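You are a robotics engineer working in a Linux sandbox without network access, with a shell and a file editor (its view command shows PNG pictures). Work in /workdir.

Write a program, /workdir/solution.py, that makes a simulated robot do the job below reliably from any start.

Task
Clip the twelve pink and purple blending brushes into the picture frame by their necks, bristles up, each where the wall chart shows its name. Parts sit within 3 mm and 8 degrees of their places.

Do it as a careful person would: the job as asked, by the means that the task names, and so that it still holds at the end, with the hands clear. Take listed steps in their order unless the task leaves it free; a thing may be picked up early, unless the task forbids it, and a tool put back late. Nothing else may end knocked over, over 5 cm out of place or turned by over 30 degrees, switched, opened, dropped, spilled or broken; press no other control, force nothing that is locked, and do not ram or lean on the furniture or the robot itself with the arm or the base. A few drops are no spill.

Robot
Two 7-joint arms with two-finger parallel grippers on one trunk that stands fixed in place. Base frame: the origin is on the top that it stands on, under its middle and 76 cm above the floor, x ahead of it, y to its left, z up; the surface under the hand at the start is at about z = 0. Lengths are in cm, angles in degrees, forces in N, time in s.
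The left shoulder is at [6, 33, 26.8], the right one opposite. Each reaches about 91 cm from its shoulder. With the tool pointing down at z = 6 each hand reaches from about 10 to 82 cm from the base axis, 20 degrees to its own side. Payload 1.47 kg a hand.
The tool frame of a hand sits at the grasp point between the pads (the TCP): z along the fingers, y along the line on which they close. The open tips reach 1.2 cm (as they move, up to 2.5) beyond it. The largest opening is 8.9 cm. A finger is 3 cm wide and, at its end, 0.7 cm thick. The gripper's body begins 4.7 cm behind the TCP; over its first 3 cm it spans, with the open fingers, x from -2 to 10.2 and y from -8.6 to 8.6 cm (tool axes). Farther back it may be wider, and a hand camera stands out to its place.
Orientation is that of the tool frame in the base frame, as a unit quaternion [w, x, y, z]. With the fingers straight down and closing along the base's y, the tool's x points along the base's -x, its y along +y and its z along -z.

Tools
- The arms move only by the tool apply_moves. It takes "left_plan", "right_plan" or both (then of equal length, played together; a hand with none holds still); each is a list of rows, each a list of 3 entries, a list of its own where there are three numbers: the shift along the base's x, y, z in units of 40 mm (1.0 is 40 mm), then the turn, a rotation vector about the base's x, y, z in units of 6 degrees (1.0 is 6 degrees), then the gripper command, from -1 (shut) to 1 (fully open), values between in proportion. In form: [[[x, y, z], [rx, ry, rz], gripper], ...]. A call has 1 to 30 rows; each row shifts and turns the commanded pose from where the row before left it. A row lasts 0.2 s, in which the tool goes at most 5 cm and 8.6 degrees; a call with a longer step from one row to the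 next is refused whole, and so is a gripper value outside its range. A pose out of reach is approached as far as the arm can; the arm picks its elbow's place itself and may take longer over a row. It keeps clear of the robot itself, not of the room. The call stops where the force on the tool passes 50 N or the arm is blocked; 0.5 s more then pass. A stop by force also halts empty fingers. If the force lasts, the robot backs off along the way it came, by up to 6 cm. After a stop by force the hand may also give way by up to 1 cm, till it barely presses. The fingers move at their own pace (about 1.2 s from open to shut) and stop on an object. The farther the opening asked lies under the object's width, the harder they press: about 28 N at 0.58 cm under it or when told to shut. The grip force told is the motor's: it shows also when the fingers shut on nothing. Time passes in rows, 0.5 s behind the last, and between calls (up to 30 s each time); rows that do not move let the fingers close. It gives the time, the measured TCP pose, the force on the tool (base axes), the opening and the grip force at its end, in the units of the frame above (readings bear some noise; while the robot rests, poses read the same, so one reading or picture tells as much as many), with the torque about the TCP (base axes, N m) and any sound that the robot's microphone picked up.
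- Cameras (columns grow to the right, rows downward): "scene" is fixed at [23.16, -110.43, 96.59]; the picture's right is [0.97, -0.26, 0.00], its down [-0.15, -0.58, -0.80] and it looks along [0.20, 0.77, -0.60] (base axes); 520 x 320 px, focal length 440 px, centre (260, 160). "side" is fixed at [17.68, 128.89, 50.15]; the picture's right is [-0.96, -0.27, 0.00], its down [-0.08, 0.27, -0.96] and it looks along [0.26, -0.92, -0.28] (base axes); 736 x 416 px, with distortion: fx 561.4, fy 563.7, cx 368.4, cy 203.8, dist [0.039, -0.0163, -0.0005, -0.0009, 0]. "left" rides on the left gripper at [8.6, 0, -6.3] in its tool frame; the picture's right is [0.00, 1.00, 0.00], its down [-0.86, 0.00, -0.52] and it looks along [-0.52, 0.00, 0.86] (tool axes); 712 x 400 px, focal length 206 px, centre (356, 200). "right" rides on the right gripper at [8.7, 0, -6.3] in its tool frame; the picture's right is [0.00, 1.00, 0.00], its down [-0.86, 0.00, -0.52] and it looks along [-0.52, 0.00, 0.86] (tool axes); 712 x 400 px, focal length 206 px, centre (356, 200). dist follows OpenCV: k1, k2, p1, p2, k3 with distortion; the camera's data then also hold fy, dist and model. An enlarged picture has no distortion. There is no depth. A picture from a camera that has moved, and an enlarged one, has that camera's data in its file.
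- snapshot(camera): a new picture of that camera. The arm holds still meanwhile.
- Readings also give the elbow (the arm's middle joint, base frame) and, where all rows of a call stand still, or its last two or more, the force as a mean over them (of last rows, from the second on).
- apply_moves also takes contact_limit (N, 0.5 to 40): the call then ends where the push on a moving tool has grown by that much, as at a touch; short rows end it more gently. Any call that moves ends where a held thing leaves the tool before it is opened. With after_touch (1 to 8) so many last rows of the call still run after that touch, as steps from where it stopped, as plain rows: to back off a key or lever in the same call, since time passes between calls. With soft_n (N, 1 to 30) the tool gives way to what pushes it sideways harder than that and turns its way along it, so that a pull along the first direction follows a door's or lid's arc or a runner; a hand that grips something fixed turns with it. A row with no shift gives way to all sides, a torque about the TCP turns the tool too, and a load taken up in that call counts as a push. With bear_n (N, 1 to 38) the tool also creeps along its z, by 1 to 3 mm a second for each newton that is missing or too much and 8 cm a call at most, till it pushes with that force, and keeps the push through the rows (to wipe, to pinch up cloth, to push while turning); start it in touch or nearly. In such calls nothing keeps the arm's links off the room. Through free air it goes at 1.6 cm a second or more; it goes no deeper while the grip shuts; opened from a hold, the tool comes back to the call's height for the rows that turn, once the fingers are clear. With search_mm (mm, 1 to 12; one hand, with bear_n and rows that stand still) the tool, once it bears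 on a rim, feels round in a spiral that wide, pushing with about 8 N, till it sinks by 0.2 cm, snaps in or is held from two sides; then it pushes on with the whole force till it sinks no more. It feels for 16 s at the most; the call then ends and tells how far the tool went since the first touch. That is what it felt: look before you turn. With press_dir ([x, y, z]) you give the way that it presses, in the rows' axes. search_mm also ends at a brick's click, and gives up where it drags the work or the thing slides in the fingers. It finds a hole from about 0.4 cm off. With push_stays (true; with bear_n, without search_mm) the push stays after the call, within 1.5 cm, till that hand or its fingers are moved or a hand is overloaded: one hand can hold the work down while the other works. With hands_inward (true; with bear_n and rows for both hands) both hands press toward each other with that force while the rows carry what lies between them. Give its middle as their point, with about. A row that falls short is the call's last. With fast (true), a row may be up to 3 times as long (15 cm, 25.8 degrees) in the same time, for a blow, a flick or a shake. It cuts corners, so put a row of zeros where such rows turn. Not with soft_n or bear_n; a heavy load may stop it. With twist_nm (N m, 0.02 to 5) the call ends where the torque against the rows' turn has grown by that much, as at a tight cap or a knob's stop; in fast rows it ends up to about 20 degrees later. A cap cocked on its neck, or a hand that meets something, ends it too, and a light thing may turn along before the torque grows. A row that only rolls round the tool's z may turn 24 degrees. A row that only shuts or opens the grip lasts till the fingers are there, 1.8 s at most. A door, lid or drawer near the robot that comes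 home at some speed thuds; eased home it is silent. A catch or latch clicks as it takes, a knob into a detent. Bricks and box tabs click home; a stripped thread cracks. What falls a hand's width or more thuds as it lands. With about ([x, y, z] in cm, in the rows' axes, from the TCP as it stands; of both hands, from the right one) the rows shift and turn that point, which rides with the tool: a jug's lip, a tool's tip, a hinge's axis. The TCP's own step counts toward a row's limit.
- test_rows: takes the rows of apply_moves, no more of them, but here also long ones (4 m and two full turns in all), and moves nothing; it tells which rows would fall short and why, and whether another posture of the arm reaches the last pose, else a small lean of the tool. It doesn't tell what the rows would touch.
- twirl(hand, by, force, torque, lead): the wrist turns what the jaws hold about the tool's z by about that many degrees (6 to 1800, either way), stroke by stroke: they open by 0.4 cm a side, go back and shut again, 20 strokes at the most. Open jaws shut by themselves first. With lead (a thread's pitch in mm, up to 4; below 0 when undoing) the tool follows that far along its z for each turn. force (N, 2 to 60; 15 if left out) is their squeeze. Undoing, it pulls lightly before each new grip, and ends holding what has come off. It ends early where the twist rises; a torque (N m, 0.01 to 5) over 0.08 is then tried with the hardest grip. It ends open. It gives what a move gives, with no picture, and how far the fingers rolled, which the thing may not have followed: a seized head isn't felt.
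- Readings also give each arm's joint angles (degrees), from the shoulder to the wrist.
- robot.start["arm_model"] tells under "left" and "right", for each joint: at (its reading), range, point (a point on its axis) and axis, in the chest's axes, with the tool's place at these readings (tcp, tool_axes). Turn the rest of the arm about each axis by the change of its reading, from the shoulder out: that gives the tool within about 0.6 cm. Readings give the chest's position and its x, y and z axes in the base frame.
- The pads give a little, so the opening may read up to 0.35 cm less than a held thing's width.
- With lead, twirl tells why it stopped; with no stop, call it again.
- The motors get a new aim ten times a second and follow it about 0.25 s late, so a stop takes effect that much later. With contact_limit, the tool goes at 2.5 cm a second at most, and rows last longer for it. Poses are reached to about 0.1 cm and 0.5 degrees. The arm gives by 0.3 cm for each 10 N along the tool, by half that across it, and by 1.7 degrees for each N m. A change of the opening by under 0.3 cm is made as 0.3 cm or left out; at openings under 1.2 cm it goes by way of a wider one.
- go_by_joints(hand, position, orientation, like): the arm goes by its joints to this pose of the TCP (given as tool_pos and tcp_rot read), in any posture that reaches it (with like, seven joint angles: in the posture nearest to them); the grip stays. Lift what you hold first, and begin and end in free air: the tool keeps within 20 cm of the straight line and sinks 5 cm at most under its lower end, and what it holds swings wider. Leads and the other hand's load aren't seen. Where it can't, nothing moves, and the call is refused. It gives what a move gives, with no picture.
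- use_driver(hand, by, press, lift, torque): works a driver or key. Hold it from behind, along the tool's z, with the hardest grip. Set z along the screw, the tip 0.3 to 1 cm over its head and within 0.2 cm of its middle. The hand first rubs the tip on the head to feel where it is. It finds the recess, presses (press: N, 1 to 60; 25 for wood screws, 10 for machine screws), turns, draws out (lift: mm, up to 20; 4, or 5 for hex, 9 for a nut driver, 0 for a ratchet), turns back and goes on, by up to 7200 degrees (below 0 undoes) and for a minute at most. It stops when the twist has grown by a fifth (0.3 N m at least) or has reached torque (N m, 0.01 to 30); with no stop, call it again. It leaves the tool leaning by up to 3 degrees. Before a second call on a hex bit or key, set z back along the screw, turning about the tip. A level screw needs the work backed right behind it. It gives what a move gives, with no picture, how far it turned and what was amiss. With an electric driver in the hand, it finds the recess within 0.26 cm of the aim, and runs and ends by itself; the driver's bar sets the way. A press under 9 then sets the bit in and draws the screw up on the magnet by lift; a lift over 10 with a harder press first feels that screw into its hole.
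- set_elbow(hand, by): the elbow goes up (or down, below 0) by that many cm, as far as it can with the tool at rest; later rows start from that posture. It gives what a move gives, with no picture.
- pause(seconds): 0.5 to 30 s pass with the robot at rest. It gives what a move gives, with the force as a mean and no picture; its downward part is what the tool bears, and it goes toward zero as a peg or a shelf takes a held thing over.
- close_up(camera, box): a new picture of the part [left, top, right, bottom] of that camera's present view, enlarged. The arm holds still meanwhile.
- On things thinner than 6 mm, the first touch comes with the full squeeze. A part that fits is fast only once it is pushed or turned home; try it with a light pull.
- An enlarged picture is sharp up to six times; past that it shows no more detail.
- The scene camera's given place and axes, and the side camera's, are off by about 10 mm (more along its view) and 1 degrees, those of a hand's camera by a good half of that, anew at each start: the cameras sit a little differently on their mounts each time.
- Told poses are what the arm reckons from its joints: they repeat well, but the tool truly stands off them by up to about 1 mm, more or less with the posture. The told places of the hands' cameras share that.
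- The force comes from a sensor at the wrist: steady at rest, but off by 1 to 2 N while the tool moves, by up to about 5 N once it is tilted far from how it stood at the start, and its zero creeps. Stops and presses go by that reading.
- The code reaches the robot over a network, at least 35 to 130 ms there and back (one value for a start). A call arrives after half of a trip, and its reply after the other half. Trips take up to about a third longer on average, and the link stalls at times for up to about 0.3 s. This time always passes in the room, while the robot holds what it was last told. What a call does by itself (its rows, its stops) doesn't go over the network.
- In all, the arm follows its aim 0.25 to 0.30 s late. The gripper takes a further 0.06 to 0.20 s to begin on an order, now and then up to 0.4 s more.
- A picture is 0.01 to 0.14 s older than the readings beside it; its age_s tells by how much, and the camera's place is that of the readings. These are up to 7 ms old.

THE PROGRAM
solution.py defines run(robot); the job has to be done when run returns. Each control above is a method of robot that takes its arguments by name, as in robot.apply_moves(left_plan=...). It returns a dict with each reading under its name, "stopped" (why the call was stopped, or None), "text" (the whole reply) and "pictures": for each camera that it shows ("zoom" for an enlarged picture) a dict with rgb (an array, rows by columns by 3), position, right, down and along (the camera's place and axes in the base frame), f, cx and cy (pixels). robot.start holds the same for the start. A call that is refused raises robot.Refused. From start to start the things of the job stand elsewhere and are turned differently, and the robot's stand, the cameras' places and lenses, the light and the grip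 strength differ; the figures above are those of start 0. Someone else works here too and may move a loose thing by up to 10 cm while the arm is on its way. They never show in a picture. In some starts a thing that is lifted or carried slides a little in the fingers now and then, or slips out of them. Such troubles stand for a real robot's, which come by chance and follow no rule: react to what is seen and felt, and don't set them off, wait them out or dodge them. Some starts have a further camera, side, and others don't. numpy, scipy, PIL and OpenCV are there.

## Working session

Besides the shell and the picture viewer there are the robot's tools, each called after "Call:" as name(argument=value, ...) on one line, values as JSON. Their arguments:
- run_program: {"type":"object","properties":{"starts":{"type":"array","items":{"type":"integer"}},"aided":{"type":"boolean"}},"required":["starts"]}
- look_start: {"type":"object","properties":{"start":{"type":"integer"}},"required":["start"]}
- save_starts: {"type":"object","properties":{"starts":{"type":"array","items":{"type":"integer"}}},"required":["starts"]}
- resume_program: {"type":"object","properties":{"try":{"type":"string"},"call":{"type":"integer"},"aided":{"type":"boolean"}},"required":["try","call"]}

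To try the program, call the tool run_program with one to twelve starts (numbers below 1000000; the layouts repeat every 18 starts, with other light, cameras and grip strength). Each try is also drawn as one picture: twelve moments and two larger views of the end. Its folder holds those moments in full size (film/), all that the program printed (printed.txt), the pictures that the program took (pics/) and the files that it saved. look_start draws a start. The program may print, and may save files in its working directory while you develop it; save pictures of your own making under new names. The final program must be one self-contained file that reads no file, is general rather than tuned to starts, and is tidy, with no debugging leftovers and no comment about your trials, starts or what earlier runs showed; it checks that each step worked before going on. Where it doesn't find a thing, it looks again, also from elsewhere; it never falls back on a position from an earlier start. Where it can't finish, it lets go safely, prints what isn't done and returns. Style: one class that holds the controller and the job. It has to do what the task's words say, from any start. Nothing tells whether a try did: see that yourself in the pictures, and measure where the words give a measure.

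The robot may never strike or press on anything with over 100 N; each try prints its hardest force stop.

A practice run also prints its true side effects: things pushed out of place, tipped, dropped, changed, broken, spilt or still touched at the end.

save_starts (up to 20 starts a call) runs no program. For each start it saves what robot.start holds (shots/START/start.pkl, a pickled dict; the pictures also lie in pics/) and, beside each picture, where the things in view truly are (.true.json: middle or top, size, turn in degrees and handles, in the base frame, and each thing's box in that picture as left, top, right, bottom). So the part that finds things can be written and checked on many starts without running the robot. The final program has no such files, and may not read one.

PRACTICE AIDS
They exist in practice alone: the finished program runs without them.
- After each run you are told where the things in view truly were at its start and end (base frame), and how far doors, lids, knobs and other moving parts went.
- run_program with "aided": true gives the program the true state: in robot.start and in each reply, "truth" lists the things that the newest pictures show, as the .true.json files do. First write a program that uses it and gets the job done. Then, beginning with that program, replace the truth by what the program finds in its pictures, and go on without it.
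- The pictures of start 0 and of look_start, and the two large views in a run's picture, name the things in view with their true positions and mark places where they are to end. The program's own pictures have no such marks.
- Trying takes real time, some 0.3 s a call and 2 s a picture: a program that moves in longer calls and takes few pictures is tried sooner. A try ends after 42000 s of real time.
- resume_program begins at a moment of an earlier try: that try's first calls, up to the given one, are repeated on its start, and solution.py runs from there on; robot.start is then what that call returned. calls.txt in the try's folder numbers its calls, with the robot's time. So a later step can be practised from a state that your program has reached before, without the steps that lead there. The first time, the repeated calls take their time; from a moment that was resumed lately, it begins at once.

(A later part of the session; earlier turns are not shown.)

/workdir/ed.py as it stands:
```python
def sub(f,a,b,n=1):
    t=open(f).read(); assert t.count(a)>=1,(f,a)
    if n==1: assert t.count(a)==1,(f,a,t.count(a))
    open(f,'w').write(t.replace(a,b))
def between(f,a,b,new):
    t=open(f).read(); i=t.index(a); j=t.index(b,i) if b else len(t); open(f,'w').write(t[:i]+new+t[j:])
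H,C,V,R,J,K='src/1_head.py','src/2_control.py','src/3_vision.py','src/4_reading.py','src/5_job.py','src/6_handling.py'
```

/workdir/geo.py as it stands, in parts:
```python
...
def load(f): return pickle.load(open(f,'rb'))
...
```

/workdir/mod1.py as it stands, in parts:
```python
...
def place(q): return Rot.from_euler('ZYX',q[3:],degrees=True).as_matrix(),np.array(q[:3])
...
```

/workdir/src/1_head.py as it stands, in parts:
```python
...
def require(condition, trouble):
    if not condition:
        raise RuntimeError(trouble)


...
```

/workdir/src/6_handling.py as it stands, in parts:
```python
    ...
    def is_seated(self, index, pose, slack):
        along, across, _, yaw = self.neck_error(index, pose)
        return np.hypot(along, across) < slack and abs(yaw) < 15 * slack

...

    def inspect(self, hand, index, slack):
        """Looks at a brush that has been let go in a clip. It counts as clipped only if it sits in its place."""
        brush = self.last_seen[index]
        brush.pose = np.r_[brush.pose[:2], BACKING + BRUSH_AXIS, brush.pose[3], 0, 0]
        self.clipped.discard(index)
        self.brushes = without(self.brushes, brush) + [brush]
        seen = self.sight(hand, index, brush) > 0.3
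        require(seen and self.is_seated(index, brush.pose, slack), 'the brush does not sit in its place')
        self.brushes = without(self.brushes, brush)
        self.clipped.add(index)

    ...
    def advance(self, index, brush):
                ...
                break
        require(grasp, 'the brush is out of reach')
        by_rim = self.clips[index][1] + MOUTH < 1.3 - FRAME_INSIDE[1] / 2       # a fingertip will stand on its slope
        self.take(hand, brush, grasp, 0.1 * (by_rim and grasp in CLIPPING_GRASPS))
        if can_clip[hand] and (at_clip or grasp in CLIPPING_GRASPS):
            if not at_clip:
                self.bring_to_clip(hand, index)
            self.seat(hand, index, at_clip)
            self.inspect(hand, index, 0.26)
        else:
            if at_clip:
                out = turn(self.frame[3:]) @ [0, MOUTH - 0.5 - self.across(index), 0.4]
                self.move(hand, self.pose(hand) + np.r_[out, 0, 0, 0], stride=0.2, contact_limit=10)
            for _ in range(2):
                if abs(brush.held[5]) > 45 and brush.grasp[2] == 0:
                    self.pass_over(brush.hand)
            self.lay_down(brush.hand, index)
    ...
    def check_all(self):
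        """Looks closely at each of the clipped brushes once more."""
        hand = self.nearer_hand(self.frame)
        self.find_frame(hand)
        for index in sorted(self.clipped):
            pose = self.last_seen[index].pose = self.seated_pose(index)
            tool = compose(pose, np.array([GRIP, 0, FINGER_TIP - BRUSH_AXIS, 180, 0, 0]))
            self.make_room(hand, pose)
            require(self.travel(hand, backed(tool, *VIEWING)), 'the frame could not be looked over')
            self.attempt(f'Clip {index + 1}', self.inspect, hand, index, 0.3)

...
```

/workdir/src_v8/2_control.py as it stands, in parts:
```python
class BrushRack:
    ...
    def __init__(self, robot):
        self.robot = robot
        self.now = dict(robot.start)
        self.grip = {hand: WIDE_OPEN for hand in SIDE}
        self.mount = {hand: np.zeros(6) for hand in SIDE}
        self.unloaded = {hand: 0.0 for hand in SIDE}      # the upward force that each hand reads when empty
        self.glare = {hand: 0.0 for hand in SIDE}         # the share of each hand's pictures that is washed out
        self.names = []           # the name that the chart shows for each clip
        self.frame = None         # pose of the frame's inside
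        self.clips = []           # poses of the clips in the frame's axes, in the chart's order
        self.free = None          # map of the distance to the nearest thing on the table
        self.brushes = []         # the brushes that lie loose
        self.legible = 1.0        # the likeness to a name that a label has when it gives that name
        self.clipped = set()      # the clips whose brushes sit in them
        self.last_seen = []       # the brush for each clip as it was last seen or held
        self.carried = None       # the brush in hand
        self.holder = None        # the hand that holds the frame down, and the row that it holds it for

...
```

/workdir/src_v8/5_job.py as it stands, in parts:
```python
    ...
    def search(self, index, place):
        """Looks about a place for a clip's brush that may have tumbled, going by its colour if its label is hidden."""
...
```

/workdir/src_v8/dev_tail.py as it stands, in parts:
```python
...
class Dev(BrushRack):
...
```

```bash
cd /workdir && sed -n 800,1130p solution.py
```

```text
        height = middle + thickness * np.sqrt(np.maximum(1 - (across / (width + 1e-6)) ** 2, 0))
        image = cv2.GaussianBlur(self.sample(view, to_base(pose, np.dstack([along, across, height]))), (0, 0), 0.6)
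        ink = cv2.morphologyEx(image, cv2.MORPH_TOPHAT, np.ones((1, 25), np.uint8)).min(-1) * (np.abs(across) < width)
        rows, columns = np.indices(ink.shape)
        options = [self.pick(ink, np.dstack([columns, rows + lean * (columns - 170)]))
                   for lean in np.arange(-0.07, 0.071, 0.01)]
        strokes = np.array([np.sqrt(np.abs(np.diff(option)) + 0.5).mean(1) for option in options])
        sums = np.cumsum(strokes, 1)
        merits = [(2 * (sums[:, 3 + size:-3] - sums[:, 3:-3 - size]) - (sums[:, 6 + size:] - sums[:, :-6 - size])
                   - (size - 6) * np.percentile(strokes, 20)) / np.sqrt(size) for size in range(18, 27)]
        size = int(np.argmax([merit.max() for merit in merits]))
        option, top = np.unravel_index(merits[size].argmax(), merits[size].shape)
        band = options[option][top + 4:top + 22 + size]
        return cv2.resize(band, (round(band.shape[1] * LETTER / len(band)), LETTER), interpolation=cv2.INTER_AREA)

    @staticmethod
    def likeness(label, name):
        """How well a name shows in a line of lettering, up to 1, with the widths of its letters left free."""
        def columns(line):
            line = cv2.GaussianBlur(np.pad(line, ((0, 0), (6, 6))), (0, 0), 1.0)
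            patches = np.vstack([line[:, k:k + line.shape[1] - 8] for k in range(0, 9, 2)]).T
            patches = patches - patches.mean(1, keepdims=True)
            size = np.linalg.norm(patches, axis=1, keepdims=True)
            return patches / np.hypot(size, 0.1 * np.percentile(size, 80) + 1e-6)

        alike = columns(name) @ columns(label).T
        straight, stayed = np.zeros(alike.shape[1]), np.zeros(alike.shape[1])
        for row in alike:
            before = np.r_[-1e3, -1e3, np.maximum(straight, stayed)]
            straight, stayed = row + np.maximum(before[1:-1], before[:-2] - 0.4), row + straight - 0.4
        return straight.max() / len(alike)

    # ---------------------------------------------------------------- frame and table

    def top_view(self, views):
        """A map of the table, each point taken from the view that sees it most steeply, as shares of its white."""
        image, steepest = np.zeros(TABLE.shape, np.float32), np.zeros(TABLE.shape[:2])
        for view in views:
            steep = -unit(TABLE - view.position)[..., 2] * self.visible(view, TABLE, 0.4)
            colours = self.sample(view, TABLE)
            seen = colours[steep > 0.6]
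            white = np.median(seen[seen.sum(1) >= np.percentile(seen.sum(1), 50)], 0)
            take = steep > np.maximum(steepest, 0.5)
            image[take], steepest[take] = colours[take] / white, steep[take]
        return image

    def frame_in(self, view):
        """The rough pose of the frame's inside, a light rectangle ringed by black, in a view from high up."""
        top = self.top_view([view]).max(-1)
        light = np.where(top > 0, np.clip(6 * top - 2.7, -1, 1), 0).astype(np.float32)
        depths = np.array([-0.7, -0.4, -0.15, 0.15, 0.4, 0.7])
        best = (-np.inf, None)
        for yaw in range(-44, 45, 2):
            cells = np.round(frame_edge(depths) @ turn([yaw, 0, 0]).T / CELL).astype(int) + 110
            kernel = np.zeros((221, 221), np.float32)
            np.add.at(kernel, (cells[..., 0], cells[..., 1]), -np.sign(depths)[:, None])
            score = cv2.filter2D(light, -1, kernel, borderType=cv2.BORDER_CONSTANT)
            if score.max() > best[0]:
                x, y, _ = TABLE[np.unravel_index(score.argmax(), score.shape)]
                best = (score.max(), np.array([x, y, BACKING, yaw, 0, 0]))
        return best[1]

    def fit_frame(self, view, frame):
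        """Draws the frame's inner edge to where a view first turns dark. None if it doesn't lie there."""
        image = np.log(view.rgb.max(-1).astype(np.float32) + 12)
        edge, beyond = frame_edge([0, 1])
        normals, depths = beyond - edge, np.linspace(-1.5, 1.5, 121)
        rows = np.c_[normals[:, :2], np.radians(np.cross(edge, normals)[:, 2])]
        for reach in (1.2, 0.6, 0.4):
            lines = to_base(frame, edge[:, None] + normals[:, None] * depths[:, None])
            drop = cv2.filter2D(self.pick(image, self.project(view, lines)), -1, np.sign(np.r_[6:-7:-1])[None] / 6)
            crest = (drop >= np.roll(drop, 1, 1)) & (drop >= np.roll(drop, -1, 1))
            crest &= (drop > 0.3) & (np.abs(depths) < reach)
            clear = crest.any(1) & self.visible(view, lines[:, ::30], 0.4).all(1)
            if min(clear[:100].sum(), clear[100:200].sum()) < 15:
                return None
            offsets = depths[crest.argmax(1)][clear]
            x, y, yaw = least_squares(lambda change: np.r_[rows[clear] @ change - offsets, 0.1 * change], np.zeros(3),
                                      loss='cauchy', f_scale=reach / 4).x
            frame = compose(frame, np.array([x, y, 0, yaw, 0, 0]))
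        return frame if np.median(np.abs(offsets)) < 0.2 else None

    def room_in(self, top):
        """A map of how far each point of the table is from what wasn't seen, or lies on it and is no loose brush."""
        tints = self.tints(200 * top, 1.0)
        slope = np.linalg.norm(np.dstack(np.gradient(tints, axis=(0, 1))), axis=-1)
        bare = (slope < 0.04) & (top.min(-1) > 0.55) & (np.ptp(top, axis=-1) < 0.15)
        for brush in self.brushes:
            bare |= off_line(brush.pose, TABLE) < 2.4
        bare[[0, -1]] = bare[:, [0, -1]] = False
        return cv2.distanceTransform(bare.astype(np.uint8), cv2.DIST_L2, 5) * CELL

    def floor_at(self, place):
        """The height of what a brush lies on at this place."""
        inside = self.frame is not None and (
            np.abs(to_local(self.frame, place)[:2]) < np.array(FRAME_INSIDE) / 2).all()
        return BACKING if inside else 0.0

    def on_frame(self, pose):
        return (np.abs(to_local(self.frame, np.r_[pose[:2], 0])[:2]) < np.array(FRAME_INSIDE) / 2 + RIM_WIDTH).all()

    def clip_near(self, view, pose):
        """The pose of the clip that a view shows near this one, and the share of its edges that show."""
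        normals = unit(np.cross(CLIP_DIRECTIONS, CLIP_POINTS - to_local(pose, view.position)))
        span, steps = np.linspace(-1.2, 1.2, 41), np.linspace(-0.08, 0.08, 9)
        poses = varied(pose, span, span, [0], [0], [0])
        rough = self.edge_support(view, poses, CLIP_POINTS, normals, True).mean(1).reshape(len(span), -1)
        peaks = np.flatnonzero(rough == cv2.dilate(rough, np.ones((7, 7), np.uint8)))
        poses = np.vstack([varied(poses[k], steps, steps, [0], np.linspace(-4, 4, 17), [0])
                           for k in peaks[np.argsort(-rough.flat[peaks])[:4]]])
        shares = self.edge_support(view, poses, CLIP_POINTS, normals, False).mean(1)
        best = (shares - 0.05 * np.linalg.norm(poses[:, :2] - pose[:2], axis=1)).argmax()
        return poses[best], shares[best]

    def find_clip(self, hand, view, pose):
        """As clip_near, but with a closer picture if the white clip hardly stands out from the backing."""
        options = [self.clip_near(view, pose)]
        if options[0][1] < 0.42:
            options.append(self.clip_near(self.close_up(hand, to_base(pose, corners([-2, 2], [-2, 2], [0.4]))), pose))
        return max(options, key=lambda option: option[1])

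    def align_frame(self, hand, view, index, least):
        """Shifts the frame to where a hand sees one of its clips. False if less than this share of the clip shows."""
        expected = compose(self.frame, self.clips[index])
        clip, share = self.find_clip(hand, view, expected)
        if share > least:
            self.frame[:2] += clip[:2] - expected[:2]
        return share > least

    def clips_in(self, hand, x):
        """The poses, in the frame's axes, of the clips that a hand sees in a row about x, from left to right."""
        width = FRAME_INSIDE[1] / 2 - 1
        view = self.close_up(hand, to_base(self.frame, corners([x - 3, x + 3], [-width, width], [0])))
        found = [self.clip_near(view, compose(self.frame, np.array([x, y, 0, 0, 0, 0]))) for y in range(-11, 12)]
        clips = []
        for pose, _ in sorted(found, key=lambda option: -option[1]):
            if len(clips) < 6 and all(np.linalg.norm(pose[:2] - other[:2]) > 2.5 for other in clips):
                pose, share = self.find_clip(hand, view, np.r_[pose[:3], self.frame[3:]])
                clips += [pose] * bool(share > 0.4)
        return sorted((compose(invert(self.frame), pose) for pose in clips), key=lambda clip: -clip[1])
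    # ---------------------------------------------------------------- getting to know the scene

    def read_chart(self):
        """Reads the twelve cells of the chart on the wall ahead."""
        for hand, x, y, z in (('right', 48, 2, 30), ('left', 48, 12, 30), ('right', 50, -8, 32), ('left', 42, 4, 34)):
            self.make_room(hand, np.array([x, y]))
            if not self.travel(hand, np.array([x, y, z, 0, -68, 0.0])):
                continue
            area = self.printed_area(self.snapshot(hand))
            cells = None if area is None else self.chart_cells(self.close_up(hand, area))
            self.names = [self.name_in(cell) for cell in cells or []]
            if self.names and all(name is not None for name in self.names):
                return
        raise RuntimeError('the chart could not be read')

    def calibrate(self, hand):
        """Finds how a hand's camera sits on its mount, from views of its side of the table. Gives these views."""
        views, side = [], SIDE[hand]
        for shift in (0, -6, 6):
            self.make_room(hand, np.array([32, (28 + shift) * side]))
            for x, y, z, yaw, pitch in SURVEY:
                if self.travel(hand, np.array([x, (y + shift) * side, z, yaw * side, pitch, 0.0])):
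                    views.append(self.snapshot(hand))
            mount = self.solve_mount(views)
            if mount is not None:
                self.mount[hand], self.glare[hand] = mount, np.mean([view.rgb.min(-1) > 250 for view in views])
                return [self.correct(view, mount) for view in views]
        raise RuntimeError(f'the {hand} camera could not be calibrated')

    def nearer_hand(self, place):
        return min(SIDE, key=lambda hand: np.linalg.norm(place[:2] - self.shoulder(hand)))

    def viewer(self, place):
        """The hand that sees a place best: the nearer one, unless pale brushes would be lost in its glare."""
        return min(SIDE, key=lambda hand: np.linalg.norm(place[:2] - self.shoulder(hand))
                   + 50 * (self.glare[hand] > 0.28))

    def find_frame(self, hand):
        """Looks for the frame from above. Gives the view."""
        places = [np.array([46.0, y]) for y in (4, -8, 16)]
        for place in places if self.frame is None else [self.frame] + places:
            view = self.look_at(hand, place, 38)
            frame = self.fit_frame(view, self.frame_in(view)) if view else None
            if frame is not None:
                self.frame = frame
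                return view
        raise RuntimeError('the frame was not found')

    def find_row(self, hand, x, length):
        """Finds a row of six clips. Its length corrects the camera's height, which the calibration tells least well."""
        for (ahead, height), _ in product(((4, 18), (8, 20), (-3, 17), (2, 23)), range(2)):
            view = self.look_at(hand, to_base(self.frame, [x + ahead, 0, 0]), height)
            frame = self.fit_frame(view, self.frame) if view else None
            if frame is None:
                continue
            self.frame = frame
            row = self.clips_in(hand, x)
            error = (1 - length / (row[0] - row[5])[1]) * (view.position[2] - BACKING) if len(row) == 6 else np.inf
            if abs(error) < 0.8:
                self.mount[hand][:3] -= error * view.axes[2]
            if abs(error) < 0.08:
                return row
        raise RuntimeError('the clips were not found')

    def read_label(self, view, pose):
        """How well the label of a brush at this pose matches each cell of the chart."""
        label = self.lettering(view, pose)
        return np.array([self.likeness(label, name) for name in self.names])

    def name_of(self, brush):
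        """The cell of the chart whose name a brush's label gives; None if it gives none clearly."""
        if brush.reading is None:
            return None
        second, best = np.sort(brush.reading)[-2:]
        return int(brush.reading.argmax()) if best > min(self.legible, max(second + 0.13, 0.55)) else None

    def named(self, index):
        """The loose brush whose label gives the name in this cell of the chart."""
        brushes = [brush for brush in self.brushes if self.name_of(brush) == index]
        return max(brushes, key=lambda brush: brush.reading[index], default=None)

    def seated_pose(self, index):
        return compose(compose(self.frame, self.clips[index]), np.array([-NECK, SEAT, BRUSH_AXIS, 0, 0, 0]))

    def note_brushes(self, view, place, radius):
        """Brings the list of loose brushes up to date with what a view shows about a place."""
        def shown(pose):
            axis = to_base(pose, grid(np.linspace(-7.5, 7.5, 7), [-1, 1], 0))
            return np.abs(pose[:2] - place[:2]).max() < radius and self.visible(view, axis).all()

        found = [brush for brush in self.brushes_in(view, place, radius) if shown(brush.pose) and not any(
            self.overlap(brush.pose, self.seated_pose(index)) for index in self.clipped)]
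        for old, new in product(self.brushes, found):
            if same_place(old.pose, new.pose):
                new.reading, new.failed = old.reading, old.failed
        self.brushes = found + [old for old in self.brushes if not shown(old.pose) and not any(
            self.overlap(old.pose, new.pose) for new in found)]

    def look_around(self, place, height, radius=14):
        """Looks for brushes that lie flat about a place, and reads the labels of those that are new."""
        hand = self.viewer(place)
        view = self.look_at(hand, place, height)
        if view is None:
            return None
        frame = self.fit_frame(view, self.frame) if self.on_frame(place) else None
        self.frame = self.frame if frame is None else frame
        self.note_brushes(view, place, radius)
        for brush in self.brushes:
            if brush.reading is None and np.abs(brush.pose[:2] - place[:2]).max() < radius:
                label = to_base(brush.pose, corners([-7.5, 0.5], [-1, 1], [0.4]))
                if self.visible(view, label).all():
                    brush.reading = self.read_label(self.close_up(hand, label), brush.pose)
        return view

    def prepare(self):
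        self.read_chart()
        views = self.calibrate('right') + self.calibrate('left')
        views.append(self.find_frame('right'))
        nearer = self.nearer_hand(self.frame)
        self.clips = self.find_row(nearer, *CLIP_ROWS[0]) + self.find_row(OTHER[nearer], *CLIP_ROWS[1])
        for side, x in product(SIDE.values(), (-9, -25)):
            views.append(self.look_around(self.frame[:2] + [x, 31 * side], 28))
        self.free = self.room_in(self.top_view([view for view in views if view]))
        readings = [brush.reading for brush in self.brushes if brush.reading is not None]
        self.legible = max(0.84 * np.median(np.max(readings, 0)), 0.6) if readings else 0.64
        self.last_seen = [self.named(index) for index in range(len(self.clips))]

    # ---------------------------------------------------------------- looking for a brush

    def follow(self, index, place, height):
        """Looks about a place for a clip's brush, and moves on till it lies flat in the middle of the view."""
        for _ in range(4):
            self.look_around(place, height)
            brush = self.named(index)
            if brush is None or (height < 25 and np.linalg.norm(brush.pose[:2] - place[:2]) < 3):
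                return brush
            place, height = brush.pose, 22
        return None

    def examine(self, place, points, height, radius):
        """The brushes about a place, however they lie, from close-ups of these points from three sides."""
        hand, views = self.viewer(place), []
        for offset in np.array([[2, 8, 0], [-6, 0, 0], [2, -8, 0]]) @ turn([self.bearing(hand, place), 0, 0]).T:
            if self.go_above(hand, place[:2] + offset[:2], height):
                views.append(self.close_up(hand, points))
        return self.tumbled_in(views, place, radius) if len(views) > 1 else []

    def lies_flat(self, pose):
        return abs(pose[2] - self.floor_at(pose[:3]) - BRUSH_AXIS) < 0.3 and abs(pose[4]) < 2 and abs(pose[5]) < 15

    def search(self, index, place):
        """Looks about a place for a clip's brush that may have tumbled, going by its colour if its label is hidden."""
        def unlike(brush):
            change = brush.colour - self.last_seen[index].colour
            return np.linalg.norm(change - 0.6 * change.mean())

        def likely(brushes):
            others = [self.seated_pose(other) for other in self.clipped] + [
                brush.pose for brush in self.brushes if self.name_of(brush) not in (index, None)]
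            brushes = [b for b in brushes if unlike(b) < 0.7 and not any(same_place(b.pose, pose) for pose in others)]
            return sorted(brushes, key=lambda brush: unlike(brush) - 2 * brush.quality)

        area = corners(place[0] + np.array([-15, 15]), place[1] + np.array([-15, 15]), [1])
        for rough in likely(self.examine(place, area, 24, 14))[:3]:
            for brush in likely(self.examine(rough.pose, around(rough.pose, 9.5, 4), 19, 3))[:1]:
                if self.lies_flat(brush.pose) or (self.at_clip(index, brush.pose) and abs(brush.pose[5]) < 30):
                    brush = self.follow(index, brush.pose, 22)
                if brush and brush.quality > 0.4:
                    same = [old for old in self.brushes if same_place(old.pose, brush.pose)]
                    brush.failed = [grasp for old in same for grasp in old.failed]
                    self.brushes = without(self.brushes, *same) + [brush]
                    return brush
        return None

    def find(self, index, doubtful):
        """The brush that belongs in a clip, freshly seen, or None. If `doubtful`, it may no longer lie flat."""
        last = self.last_seen[index] = self.named(index) or self.last_seen[index]
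        start = (last.pose if last else self.frame)[:2]
        brush = None if doubtful else self.follow(index, start, 22) or self.follow(index, start, 30)
        for other in self.brushes:
            if not brush and self.name_of(other) is None:
                other.reading = None
        places = corners([24, 38, 52], [-44, -22, 0, 22, 44], [0])[:, :2]
        for place in [start, *sorted(places, key=lambda place: np.linalg.norm(place - start))]:
            if not brush and last and np.linalg.norm(place - start) < 24:
                brush = self.search(index, place)
            brush = brush or self.follow(index, place, 30)
        self.last_seen[index] = brush or last
        return brush

    # ---------------------------------------------------------------- taking and laying down
```

```bash
cd /workdir && cat > t48.py <<'EOF'
import glob,re,numpy as np
np.set_printoptions(suppress=True,precision=2,linewidth=200)
A=[];B=[]
for p in sorted(glob.glob('runs/0[34]*/log.txt')):
    run=p.split('/')[1]
    if run<'035' or run[:3] in('037','038') or run in('036_start162','039_start162'): continue
    L=open(p).read().split('\n')
    S=[(i,np.array(re.search(r'sight \[([^\]]*)\]',l).group(1).split(),float)) for i,l in enumerate(L) if l.strip().startswith('sight [')]
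    prev=None
    for i,e in S:
        j=i-1
        while j>0 and ('TIGHT' in L[j] or 'STOP' in L[j] or 'SOUND' in L[j]): j-=1
        if 'let go' in L[j]: A.append((*e,*prev,int(run[-3:])))
        prev=e
    for k,(i,e) in enumerate(S[-12:]): B.append((*e,k,int(run[-3:])))
A=np.array(A);B=np.array(B)
for n,X in(('after let go',A),('check_all',B)):
    r=np.hypot(X[:,0],X[:,1]); print(n,len(X),'mean',X[:,:4].mean(0),'sd',X[:,:4].std(0),'pct',np.percentile(r,[50,80,90,95,99]))
    print(X[np.argsort(-r)[:14]])
EOF
python t48.py
```

```text
after let go 226 mean [-0.04 -0.01  0.    0.01] sd [0.09 0.07 0.   0.54] pct [0.08 0.14 0.17 0.21 0.37]
[[  0.35  -0.19   0.     0.89   0.35  -0.19   0.04   0.8  163.  ]
 [  0.33  -0.22   0.     0.75   0.32  -0.25   0.04   0.64 163.  ]
 [ -0.36   0.12   0.     0.25   0.08   0.17   0.1    0.34 152.  ]
 [  0.31  -0.11   0.     1.06   0.35  -0.1    0.07   0.62 163.  ]
 [ -0.23  -0.1    0.    -0.43   0.01  -0.05   0.01   0.21 160.  ]
 [  0.11   0.22   0.     1.49   0.09   0.18   0.05   1.19 149.  ]
 [ -0.09   0.22   0.    -0.39  -0.01   0.12   0.13  -0.35 152.  ]
 [ -0.16   0.16  -0.     1.49   0.04   0.14   0.05   0.72 154.  ]
 [ -0.22  -0.03   0.     0.41  -0.06   0.04   0.04   0.23 149.  ]
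 [ -0.18   0.13   0.     0.25  -0.07   0.09   0.11  -0.27 152.  ]
 [ -0.22  -0.01   0.     0.24  -0.05   0.01  -0.03   0.2  156.  ]
 [ -0.21  -0.04   0.     0.54  -0.03  -0.     0.08   0.36 162.  ]
 [ -0.17  -0.11   0.    -0.92  -0.01  -0.01   0.01  -0.21 161.  ]
 [ -0.19  -0.07   0.     0.36  -0.03  -0.03   0.08   0.24 154.  ]]
check_all 216 mean [-0.05 -0.01  0.    0.01] sd [0.07 0.06 0.   0.59] pct [0.09 0.13 0.15 0.18 0.25]
[[ -0.29  -0.05  -0.    -1.22   5.   152.  ]
 [ -0.29  -0.03   0.     0.07   8.   154.  ]
 [ -0.25  -0.02  -0.    -1.59   0.   152.  ]
 [ -0.19   0.14   0.     1.07   7.   161.  ]
 [ -0.12   0.18   0.     1.1    4.   154.  ]
 [ -0.2   -0.04   0.    -1.4    1.   161.  ]
 [ -0.18  -0.08   0.    -0.67   6.   156.  ]
 [ -0.19  -0.01   0.     0.08   4.   160.  ]
 [ -0.1    0.16   0.     0.89   5.   162.  ]
 [ -0.15  -0.11   0.    -0.13  11.   161.  ]
 [ -0.16   0.08   0.     0.38   8.   152.  ]
 [ -0.14  -0.11   0.     0.41   6.   154.  ]
 [ -0.13   0.12   0.    -0.09   5.   164.  ]
 [ -0.17  -0.03   0.    -0.08   9.   155.  ]]
```

View /workdir/runs/043_start173/film.png

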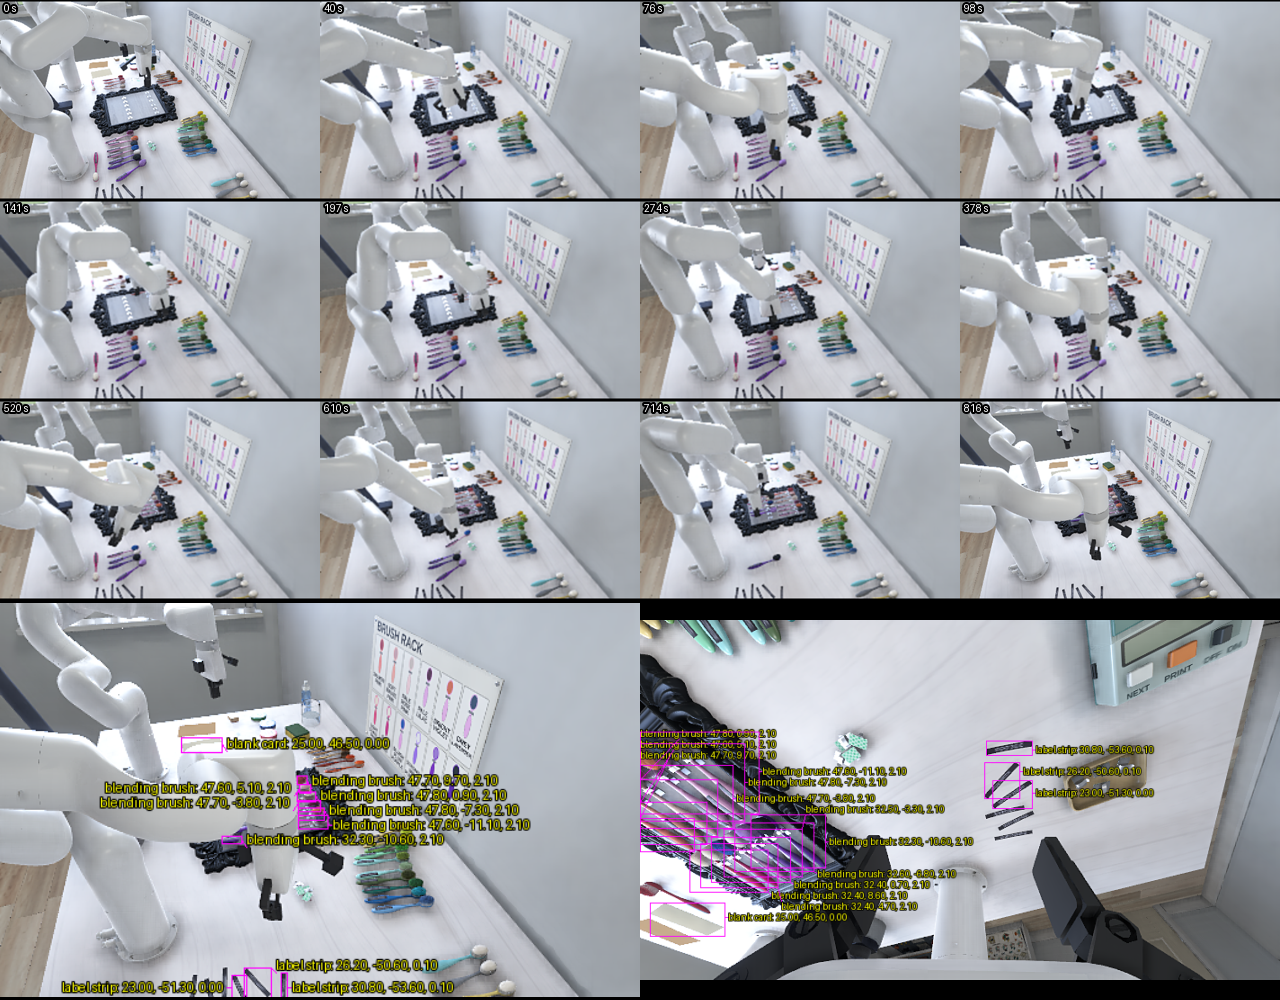

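```bash
cd /workdir && ls start0/pics shots/1000 shots/1000/pics; python - <<'EOF'
import json,glob
p=sorted(glob.glob('/workdir/shots/1000/pics/*.true.json'))
for f in p[:1]:
    d=json.load(open(f)); print(f); print(json.dumps(d)[:5000])
EOF
```

```text
shots/1000:
pics
start.pkl

shots/1000/pics:
000_left.json
000_left.png
000_left.true.json
000_right.json
000_right.png
000_right.true.json
000_scene.json
000_scene.png
000_scene.true.json
000_side.json
000_side.png
000_side.true.json

start0/pics:
000_left.json
000_left.png
000_right.json
000_right.png
000_scene.json
000_scene.png
000_side.json
000_side.png
/workdir/shots/1000/pics/000_left.true.json
{"time_s": 0.0, "things": [{"name": "blending brush", "centre": [37.4, 35.5, 1.2], "size": [14.9, 2.4, 2.4], "yaw": -1.0, "tilt": 0, "foot_top_z": [0.0, 2.4], "box": [323, 0, 342, 75]}, {"name": "blending brush", "centre": [37.8, 31.9, 1.2], "size": [14.9, 2.5, 2.4], "yaw": 8.0, "tilt": 0, "foot_top_z": [0.0, 2.4], "box": [296, 0, 323, 78]}, {"name": "blending brush", "centre": [36.6, 27.6, 1.2], "size": [14.9, 2.3, 2.4], "yaw": -11.0, "tilt": 0, "foot_top_z": [0.0, 2.4], "box": [255, 0, 276, 67]}, {"name": "blending brush", "centre": [32.5, -17.9, 1.2], "size": [14.9, 2.5, 2.4], "yaw": 9.0, "tilt": 0, "foot_top_z": [0.0, 2.4]}, {"name": "blending brush", "centre": [33.7, -21.0, 1.2], "size": [14.9, 2.5, 2.4], "yaw": -5.0, "tilt": 0, "foot_top_z": [0.0, 2.4]}, {"name": "blending brush", "centre": [32.8, -24.4, 1.2], "size": [14.9, 2.4, 2.4], "yaw": -1.0, "tilt": 0, "foot_top_z": [0.0, 2.4]}, {"name": "blending brush", "centre": [21.8, 37.3, 1.2], "size": [14.9, 2.3, 2.4], "yaw": -97.0, "tilt": 0, "foot_top_z": [0.0, 2.4]}, {"name": "blending brush", "centre": [18.7, -29.0, 1.2], "size": [14.9, 2.3, 2.4], "yaw": -100.0, "tilt":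 0, "foot_top_z": [0.0, 2.4]}, {"name": "blending brush", "centre": [32.6, -27.3, 1.2], "size": [14.9, 2.6, 2.4], "yaw": 1.0, "tilt": 0, "foot_top_z": [0.0, 2.4]}, {"name": "blending brush", "centre": [32.9, -30.3, 1.2], "size": [14.9, 2.3, 2.4], "yaw": 5.0, "tilt": 0, "foot_top_z": [0.0, 2.4]}, {"name": "blending brush", "centre": [37.6, -39.1, 1.2], "size": [14.9, 2.3, 2.4], "yaw": 8.0, "tilt": 0, "foot_top_z": [0.0, 2.4]}, {"name": "blending brush", "centre": [32.2, -32.9, 1.2], "size": [14.9, 2.6, 2.4], "yaw": 4.0, "tilt": 0, "foot_top_z": [0.0, 2.4]}, {"name": "sixth lower clip tongue", "centre": [40.4, -5.7, 1.6], "moves": "turns", "axis": [-1.0, 0.02, 0.0], "pivot": [40.4, -5.1, 1.1], "now": -0.0, "shut_open": [0.0, 28.0], "box": [0, 32, 23, 39]}, {"name": "loose clip tongue", "centre": [45.7, -25.5, 0.7], "moves": "turns", "axis": [0.86, 0.51, 0.0], "pivot": [46.0, -26.0, 0.2], "now": -0.0, "shut_open": [0.0, 28.0]}, {"name": "adhesive clip", "centre": [45.6, -25.4, 0.1], "size": [1.6, 2.4, 0.1], "yaw": 121.0, "tilt": 0, "foot_top_z": [0.0, 0.2]}, {"name": "backing paper", "centre": [45.4, -27.5, 1.0], "size": [1.6, 2.4, 0.0], "yaw": -178.0, "tilt": 179, "foot_top_z": [0.9, 1.0]}]}
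```

```bash
cd /workdir && cat > tmp/e1.py <<'EOF'
import sys; sys.path.insert(0,'/workdir')
from ed import *
sub(C, """        self.last_seen = []       # the brush for each clip as it was last seen or held
""", """        self.slack = [0.19] * 12  # how far from its seat each brush may be seen; it grows with each new seating
        self.last_seen = []       # the brush for each clip as it was last seen or held
""")
sub(K, '''    def inspect(self, hand, index, slack):
        """Looks at a brush that has been let go in a clip. It counts as clipped only if it sits in its place."""
''', '''    def inspect(self, hand, index, leeway=0.0):
        """Looks at a brush that has been let go in a clip. It counts as clipped only if it sits in its place."""
''')
sub(K, """        require(seen and self.is_seated(index, brush.pose, slack), 'the brush does not sit in its place')
""", """        if not (seen and self.is_seated(index, brush.pose, self.slack[index] + leeway)):
            self.slack[index] = min(self.slack[index] + 0.025, 0.265)
            raise RuntimeError('the brush does not sit in its place')
""")
sub(K, "self.inspect(hand, index, 0.26)", "self.inspect(hand, index)")
sub(K, "self.inspect, hand, index, 0.3)", "self.inspect, hand, index, 0.035)")
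EOF
python tmp/e1.py; grep -n "slack\|inspect" src/*.py; cat build.py | head -30
```

```text
src/2_control.py:18:        self.slack = [0.19] * 12  # how far from its seat each brush may be seen; it grows with each new seating
src/6_handling.py:265:    def is_seated(self, index, pose, slack):
src/6_handling.py:267:        return np.hypot(along, across) < slack and abs(yaw) < 15 * slack
src/6_handling.py:382:    def inspect(self, hand, index, leeway=0.0):
src/6_handling.py:389:        if not (seen and self.is_seated(index, brush.pose, self.slack[index] + leeway)):
src/6_handling.py:390:            self.slack[index] = min(self.slack[index] + 0.025, 0.265)
src/6_handling.py:428:            self.inspect(hand, index)
src/6_handling.py:467:            self.attempt(f'Clip {index + 1}', self.inspect, hand, index, 0.035)
import sys,glob
src=''.join(open(f).read() for f in sorted(glob.glob('/workdir/src/[1-9]_*.py')))
if 'final' in sys.argv:
    src+='\n\ndef run(robot):\n    BrushRack(robot).run()\n'
else:
    src+='\nTRACE='+repr(open('/workdir/src/trace.txt').read().split())+open('/workdir/src/dev_tail.py').read()
    for a in sys.argv[1:]:
        if a.endswith('.py'): src+='\n'+open(a).read()
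open('/workdir/solution.py','w').write(src); compile(src,'s','exec'); print(src.count('\n'),'lines')
import re
defined=set(re.findall(r'def (\w+)\(',src))|set(re.findall(r'\b(?:self|s)\.(\w+)(?:, self\.\w+)* = ',src))|set(re.findall(r', self\.(\w+) = ',src))
print('missing:',set(re.findall(r'self\.(\w+)',src))-defined)
import symtable,builtins
top=symtable.symtable(src,'s','exec'); names={x.get_name() for x in top.get_symbols() if x.is_assigned() or x.is_imported()}|set(dir(builtins))
def walk(t):
    for x in t.get_symbols():
        if x.is_global() and x.is_referenced() and x.get_name() not in names: print('undefined',x.get_name(),t.get_name())
    for c in t.get_children(): walk(c)
walk(top)
```

```bash
cd /workdir && cat > tmp/tight.py <<'EOF'
_init = Dev.__init__
def _tight(s, robot):
    _init(s, robot); s.slack = [0.10] * 12
Dev.__init__ = _tight
EOF
python build.py tmp/tight.py
```

```text
1782 lines
missing: set()
undefined __class__ g
```

Call:
run_program(starts=[174,175,176,177], aided=true)

```text
start 174: the program ran to its end; ended at 1442 s after 1188 calls; force stops 0; side effects: none; picture: runs/044_start174/film.png
truly, at the start (base frame, cm): blending brush middle [37.4, 25.5, 1.2], turned -1.0 degrees; blending brush middle [37.8, 21.9, 1.2], turned 8.0 degrees; blending brush middle [36.6, 17.6, 1.2], turned -11.0 degrees; blending brush middle [32.5, -27.9, 1.2], turned 9.0 degrees; blending brush middle [33.2, -31.0, 1.2], turned -4.0 degrees; blending brush middle [32.8, -34.4, 1.2], turned -1.0 degrees; blending brush middle [20.2, 28.1, 1.2], turned -140.0 degrees; blending brush middle [18.6, -38.4, 1.2], turned -81.0 degrees; blending brush middle [32.6, -37.3, 1.2], turned 1.0 degrees; blending brush middle [32.9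, -40.3, 1.2], turned 5.0 degrees; blending brush middle [44.2, -47.7, 1.2], turned 17.0 degrees; blending brush middle [32.2, -42.9, 1.2], turned 4.0 degrees; first lower clip tongue middle [40.4, 3.4, 1.6], turned to -0.0 degrees (shut 0.0, open 28.0); backing paper middle [50.7, 23.4, 0.1], its own corners [[49.6, 24.3, 0.3], [49.5, 22.7, 0.3], [51.9, 22.5, 0.1], [52.0, 24.0, 0.1]], 100% lying open; second lower clip tongue middle [40.5, -0.5, 1.6], turned to -0.0 degrees (shut 0.0, open 28.0); first upper clip tongue middle [55.7, 4.4, 1.6], turned to -0.0 degrees (shut 0.0, open 28.0)
truly, at the end (base frame, cm): blending brush middle [52.9, 4.3, 2.1], turned 3.0 degrees; blending brush middle [52.9, 0.0, 2.1], turned 1.0 degrees; blending brush middle [52.9, -4.4, 2.1], turned 0.0 degrees; blending brush middle [52.9, -8.9, 2.1], turned -2.0 degrees; blending brush middle [53.0, -12.3, 2.1], turned -1.0 degrees; blending brush middle [52.9, -16.2, 2.1], turned 0.0 degrees; blending brush middle [37.6, 3.4, 2.1], turned 0.0 degrees; blending brush middle [37.7, -0.5, 2.1], turned -1.0 degrees; blending brush middle [37.6, -4.5, 2.1], turned 0.0 degrees; blending brush middle [37.8, -8.4, 2.1], turned 1.0 degrees; blending brush middle [37.8, -12.0, 2.1], turned 1.0 degrees; blending brush middle [37.6, -15.6, 2.1], turned -1.0 degrees; blank card middle [30.0, 41.5, 0.0], turned -86.0 degrees; label strip middle [31.2, -55.6, 0.1], its own corners [[29.1, -52.5, 0.1], [32.5, -59.1, 0.1], [33.3, -58.7, 0.1], [29.9, -52.1, 0.1]], 100% lying open; blank card middle [29.0, 56.5, 0.0], turned -97.0 degrees; label strip middle [25.2, -54.1, 0.1], its own corners [[25.3, -50.6, 0.2], [24.2, -57.5, 0.3], [25.1, -57.6, 0.3], [26.2, -50.7, 0.2]], 100% lying open
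truly, parts that move: first lower clip tongue turns from 0 (shut) to 28 (open) degrees: -0 at the start, -0 to -0 on the way, -0 at the end; second lower clip tongue turns from 0 (shut) to 28 (open) degrees: -0 at the start, -0 to 8.7 on the way, -0 at the end; first upper clip tongue turns from 0 (shut) to 28 (open) degrees: -0 at the start, -0 to -0 on the way, -0 at the end; sixth lower clip tongue turns from 0 (shut) to 28 (open) degrees: -0 at the start, -0 to 5.1 on the way, -0 at the end; fifth lower clip tongue turns from 0 (shut) to 28 (open) degrees: -0 at the start, -0 to -0 on the way, -0 at the end; loose clip tongue turns from 0 (shut) to 28 (open) degrees: -0 at the start, -0 to -0 on the way, -0 at the end; fourth lower clip tongue turns from 0 (shut) to 28 (open) degrees: -0 at the start, -0 to -0 on the way, -0 at the end; fourth upper clip tongue turns from 0 (shut) to 28 (open) degrees: -0 at the start, -0 to -0 on the way, -0 at the end
Clip 1: the brush does not sit in its place.
Clip 4: the brush does not sit in its place.
Clip 8: the brush does not sit in its place.
Clip 9: the brush does not sit in its place.
Clip 11: the brush does not sit in its place.
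Clip 12: the brush does not sit in its place.
All twelve brushes are clipped in.
real 3148 clock 1442.3 views 332 calls 869

start 175: the program ran to its end; ended at 1235 s after 1004 calls; force stops 0; side effects: none; picture: runs/044_start175/film.png
truly, at the start (base frame, cm): blending brush middle [37.4, 40.5, 1.2], turned -1.0 degrees; blending brush middle [37.8, 36.9, 1.2], turned 8.0 degrees; blending brush middle [36.6, 32.6, 1.2], turned -11.0 degrees; blending brush middle [32.5, -12.9, 1.2], turned 9.0 degrees; blending brush middle [33.5, -15.6, 1.2], turned 0.0 degrees; blending brush middle [32.8, -19.4, 1.2], turned -1.0 degrees; blending brush middle [21.5, 41.5, 1.2], turned -76.0 degrees; blending brush middle [19.4, -24.1, 1.2], turned -89.0 degrees; blending brush middle [32.6, -22.3, 1.2], turned 1.0 degrees; blending brush middle [32.9, -25.3, 1.2], turned 5.0 degrees; blending brush middle [41.2, -34.1, 1.2], turned 38.0 degrees; blending brush middle [32.2, -27.9, 1.2], turned 4.0 degrees; sixth lower clip tongue middle [40.4, -0.7, 1.6], turned to -0.0 degrees (shut 0.0, open 28.0); fifth lower clip tongue middle [40.7, 2.9, 1.6], turned to -0.0 degrees (shut 0.0, open 28.0); loose clip tongue middle [55.3, 39.7, 0.7], turned to -0.0 degrees (shut 0.0, open 28.0); sixth upper clip tongue middle [55.7, -1.3, 1.6], turned to -0.0 degrees (shut 0.0, open 28.0)
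truly, at the end (base frame, cm): blending brush middle [52.7, 19.4, 2.1], turned 2.0 degrees; blending brush middle [52.7, 15.0, 2.1], turned 0.0 degrees; blending brush middle [52.8, 10.6, 2.1], turned 0.0 degrees; blending brush middle [53.0, 6.0, 2.1], turned 0.0 degrees; blending brush middle [53.0, 2.5, 2.1], turned 0.0 degrees; blending brush middle [52.7, -1.1, 2.1], turned 0.0 degrees; blending brush middle [37.4, 18.6, 2.1], turned 0.0 degrees; blending brush middle [37.5, 14.7, 2.1], turned -1.0 degrees; blending brush middle [37.6, 10.7, 2.1], turned 1.0 degrees; blending brush middle [37.7, 6.7, 2.1], turned 1.0 degrees; blending brush middle [37.7, 2.9, 2.1], turned 1.0 degrees; blending brush middle [37.5, -0.5, 2.1], turned -1.0 degrees; next key middle [38.3, -57.8, 4.2], slid to -0.0 (shut 0.0, open 0.3); blending brush middle [37.1, 44.2, 1.2], turned -1.0 degrees; label strip middle [35.8, -43.6, 0.1], its own corners [[36.3, -40.3, 0.3], [34.5, -46.6, 0.3], [35.3, -46.9, 0.3], [37.1, -40.6, 0.3]], 100% lying open; loose clip tongue middle [25.7, -51.7, 1.1], turned to -0.0 degrees (shut 0.0, open 28.0)
truly, parts that move: sixth lower clip tongue turns from 0 (shut) to 28 (open) degrees: -0 at the start, -0 to -0 on the way, -0 at the end; fifth lower clip tongue turns from 0 (shut) to 28 (open) degrees: -0 at the start, -0 to 8.2 on the way, -0 at the end; loose clip tongue turns from 0 (shut) to 28 (open) degrees: -0 at the start, -0 to -0 on the way, -0 at the end; sixth upper clip tongue turns from 0 (shut) to 28 (open) degrees: -0 at the start, -0 to -0 on the way, -0 at the end; loose clip tongue turns from 0 (shut) to 28 (open) degrees: -0 at the start, -0 to -0 on the way, -0 at the end; loose clip tongue turns from 0 (shut) to 28 (open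) degrees: -0 at the start, -0 to -0 on the way, -0 at the end; loose clip tongue turns from 0 (shut) to 28 (open) degrees: -0 at the start, -0 to -0 on the way, -0 at the end; first lower clip tongue turns from 0 (shut) to 28 (open) degrees: -0 at the start, -0 to -0 on the way, -0 at the end
Clip 4: the brush slipped out of the fingers.
Clip 4: the brush does not sit in its place.
Clip 8: the brush does not sit in its place.
Clip 10: the brush does not sit in its place.
Clip 12: the brush does not sit in its place.
Clip 5: the brush does not sit in its place.
All twelve brushes are clipped in.
real 2832 clock 1234.9 views 283 calls 754

start 176: the program ran to its end; ended at 1058 s after 873 calls; force stops 0; side effects: none; picture: runs/044_start176/film.png
truly, at the start (base frame, cm): blending brush middle [37.4, 40.5, 1.2], turned -1.0 degrees; blending brush middle [37.8, 36.9, 1.2], turned 8.0 degrees; blending brush middle [36.6, 32.6, 1.2], turned -11.0 degrees; blending brush middle [32.5, -12.9, 1.2], turned 9.0 degrees; blending brush middle [33.7, -16.0, 1.2], turned -5.0 degrees; blending brush middle [32.8, -19.4, 1.2], turned -1.0 degrees; blending brush middle [19.5, 42.6, 1.2], turned -85.0 degrees; blending brush middle [19.8, -19.9, 1.2], turned -75.0 degrees; blending brush middle [32.6, -22.3, 1.2], turned 1.0 degrees; blending brush middle [32.9, -25.3, 1.2], turned 5.0 degrees; blending brush middle [41.0, -34.5, 1.2], turned 18.0 degrees; blending brush middle [32.2, -27.9, 1.2], turned 4.0 degrees; first lower clip tongue middle [40.4, 18.4, 1.6], turned to -0.0 degrees (shut 0.0, open 28.0); backing paper middle [50.7, 38.4, 0.1], its own corners [[49.6, 39.3, 0.3], [49.5, 37.7, 0.3], [51.9, 37.5, 0.1], [52.0, 39.0,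 0.1]], 100% lying open; sixth lower clip tongue middle [40.4, -0.7, 1.6], turned to -0.0 degrees (shut 0.0, open 28.0); backing paper middle [54.3, 36.8, 0.1], its own corners [[53.9, 38.1, 0.1], [52.9, 36.9, 0.1], [54.8, 35.4, 0.1], [55.8, 36.6, 0.1]], 100% lying open
truly, at the end (base frame, cm): blending brush middle [52.8, 19.5, 2.1], turned 1.0 degrees; blending brush middle [52.8, 15.2, 2.1], turned 0.0 degrees; blending brush middle [52.8, 10.8, 2.1], turned 0.0 degrees; blending brush middle [52.8, 6.1, 2.1], turned -1.0 degrees; blending brush middle [52.9, 2.7, 2.1], turned -1.0 degrees; blending brush middle [52.7, -0.9, 2.1], turned 0.0 degrees; blending brush middle [37.4, 18.7, 2.1], turned -1.0 degrees; blending brush middle [37.5, 14.8, 2.1], turned -1.0 degrees; blending brush middle [37.5, 10.7, 2.1], turned 1.0 degrees; blending brush middle [37.5, 6.7, 2.1], turned 2.0 degrees; blending brush middle [37.7, 3.1, 2.1], turned 1.0 degrees; blending brush middle [37.4, -0.5, 2.1], turned -1.0 degrees; next key middle [38.3, -57.8, 4.2], slid to -0.0 (shut 0.0, open 0.3); blending brush middle [37.1, 44.2, 1.2], turned -1.0 degrees; label strip middle [35.8, -43.6, 0.1], its own corners [[36.3, -40.3, 0.3], [34.5, -46.6, 0.3], [35.3, -46.9, 0.3], [37.1, -40.6, 0.3]], 100% lying open; loose clip tongue middle [25.7, -51.7, 1.1], turned to -0.0 degrees (shut 0.0, open 28.0)
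truly, parts that move: first lower clip tongue turns from 0 (shut) to 28 (open) degrees: -0 at the start, -0 to -0 on the way, -0 at the end; sixth lower clip tongue turns from 0 (shut) to 28 (open) degrees: -0 at the start, -0 to -0 on the way, -0 at the end; fifth lower clip tongue turns from 0 (shut) to 28 (open) degrees: -0 at the start, -0 to -0 on the way, -0 at the end; loose clip tongue turns from 0 (shut) to 28 (open) degrees: -0 at the start, -0 to -0 on the way, -0 at the end; loose clip tongue turns from 0 (shut) to 28 (open) degrees: -0 at the start, -0 to -0 on the way, -0 at the end; loose clip tongue turns from 0 (shut) to 28 (open) degrees: -0 at the start, -0 to -0 on the way, -0 at the end; loose clip tongue turns from 0 (shut) to 28 (open) degrees: -0 at the start, -0 to -0 on the way, -0 at the end; second lower clip tongue turns from 0 (shut) to 28 (open) degrees: -0 at the start, -0 to -0 on the way, -0 at the end
Clip 6: the brush does not sit in its place.
Clip 10: the brush does not sit in its place.
Clip 11: the brush does not sit in its place.
Clip 12: the brush does not sit in its place.
All twelve brushes are clipped in.
real 2477 clock 1058.3 views 262 calls 670

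start 177: the program ran to its end; ended at 1273 s after 1465 calls; force stops 0; side effects: none; picture: runs/044_start177/film.png
truly, at the start (base frame, cm): blending brush middle [37.4, 40.5, 1.2], turned -1.0 degrees; blending brush middle [37.8, 36.9, 1.2], turned 8.0 degrees; blending brush middle [38.2, 32.4, 1.2], turned -8.0 degrees; blending brush middle [32.5, -12.9, 1.2], turned 9.0 degrees; blending brush middle [33.7, -16.0, 1.2], turned -5.0 degrees; blending brush middle [32.8, -19.4, 1.2], turned -1.0 degrees; blending brush middle [17.9, 38.6, 1.2], turned -69.0 degrees; blending brush middle [20.0, -24.0, 1.2], turned 100.0 degrees; blending brush middle [32.6, -22.3, 1.2], turned 1.0 degrees; blending brush middle [32.9, -25.3, 1.2], turned 5.0 degrees; blending brush middle [38.0, -33.2, 1.2], turned 17.0 degrees; blending brush middle [32.2, -27.9, 1.2], turned 4.0 degrees; sixth upper clip tongue middle [55.7, -1.3, 1.6], turned to -0.0 degrees (shut 0.0, open 28.0); fifth upper clip tongue middle [55.9, 2.4, 1.6], turned to -0.0 degrees (shut 0.0, open 28.0); first lower clip tongue middle [40.4, 18.4, 1.6], turned to -0.0 degrees (shut 0.0, open 28.0); loose clip tongue middle [45.7, -20.5, 0.7], turned to -0.0 degrees (shut 0.0, open 28.0)
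truly, at the end (base frame, cm): blending brush middle [52.8, 19.5, 2.1], turned 2.0 degrees; blending brush middle [52.9, 15.1, 2.1], turned 1.0 degrees; blending brush middle [52.9, 10.8, 2.1], turned 0.0 degrees; blending brush middle [52.9, 6.1, 2.1], turned 0.0 degrees; blending brush middle [52.9, 2.7, 2.1], turned 0.0 degrees; blending brush middle [52.9, -0.9, 2.1], turned 0.0 degrees; blending brush middle [37.4, 18.5, 2.1], turned 1.0 degrees; blending brush middle [37.7, 14.7, 2.1], turned 0.0 degrees; blending brush middle [37.6, 10.7, 2.1], turned 1.0 degrees; blending brush middle [37.7, 6.8, 2.1], turned 0.0 degrees; blending brush middle [37.9, 3.0, 2.1], turned 2.0 degrees; blending brush middle [37.7, -0.5, 2.1], turned 0.0 degrees; next key middle [38.3, -57.8, 4.2], slid to -0.0 (shut 0.0, open 0.3); blending brush middle [37.1, 44.2, 1.2], turned -1.0 degrees; label strip middle [35.8, -43.6, 0.1], its own corners [[36.3, -40.3, 0.3], [34.5, -46.6, 0.3], [35.3, -46.9, 0.3], [37.1, -40.6, 0.3]], 100% lying open; loose clip tongue middle [25.7, -51.7, 1.1], turned to -0.0 degrees (shut 0.0, open 28.0)
truly, parts that move: sixth upper clip tongue turns from 0 (shut) to 28 (open) degrees: -0 at the start, -0 to -0 on the way, -0 at the end; fifth upper clip tongue turns from 0 (shut) to 28 (open) degrees: -0 at the start, -0 to -0 on the way, -0 at the end; first lower clip tongue turns from 0 (shut) to 28 (open) degrees: -0 at the start, -0 to -0 on the way, -0 at the end; loose clip tongue turns from 0 (shut) to 28 (open) degrees: -0 at the start, -0 to -0 on the way, -0 at the end; loose clip tongue turns from 0 (shut) to 28 (open) degrees: -0 at the start, -0 to -0 on the way, -0 at the end; loose clip tongue turns from 0 (shut) to 28 (open) degrees: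 -0 at the start, -0 to -0 on the way, -0 at the end; loose clip tongue turns from 0 (shut) to 28 (open) degrees: -0 at the start, -0 to -0 on the way, -0 at the end; second lower clip tongue turns from 0 (shut) to 28 (open) degrees: -0 at the start, -0 to -0 on the way, -0 at the end
Clip 2: the brush has tipped in the fingers.
Clip 7: the brush is out of reach.
Clip 8: the brush does not sit in its place.
Clip 9: the brush does not sit in its place.
Clip 12: the brush does not sit in its place.
All twelve brushes are clipped in.
real 3103 clock 1272.5 views 279 calls 758
```

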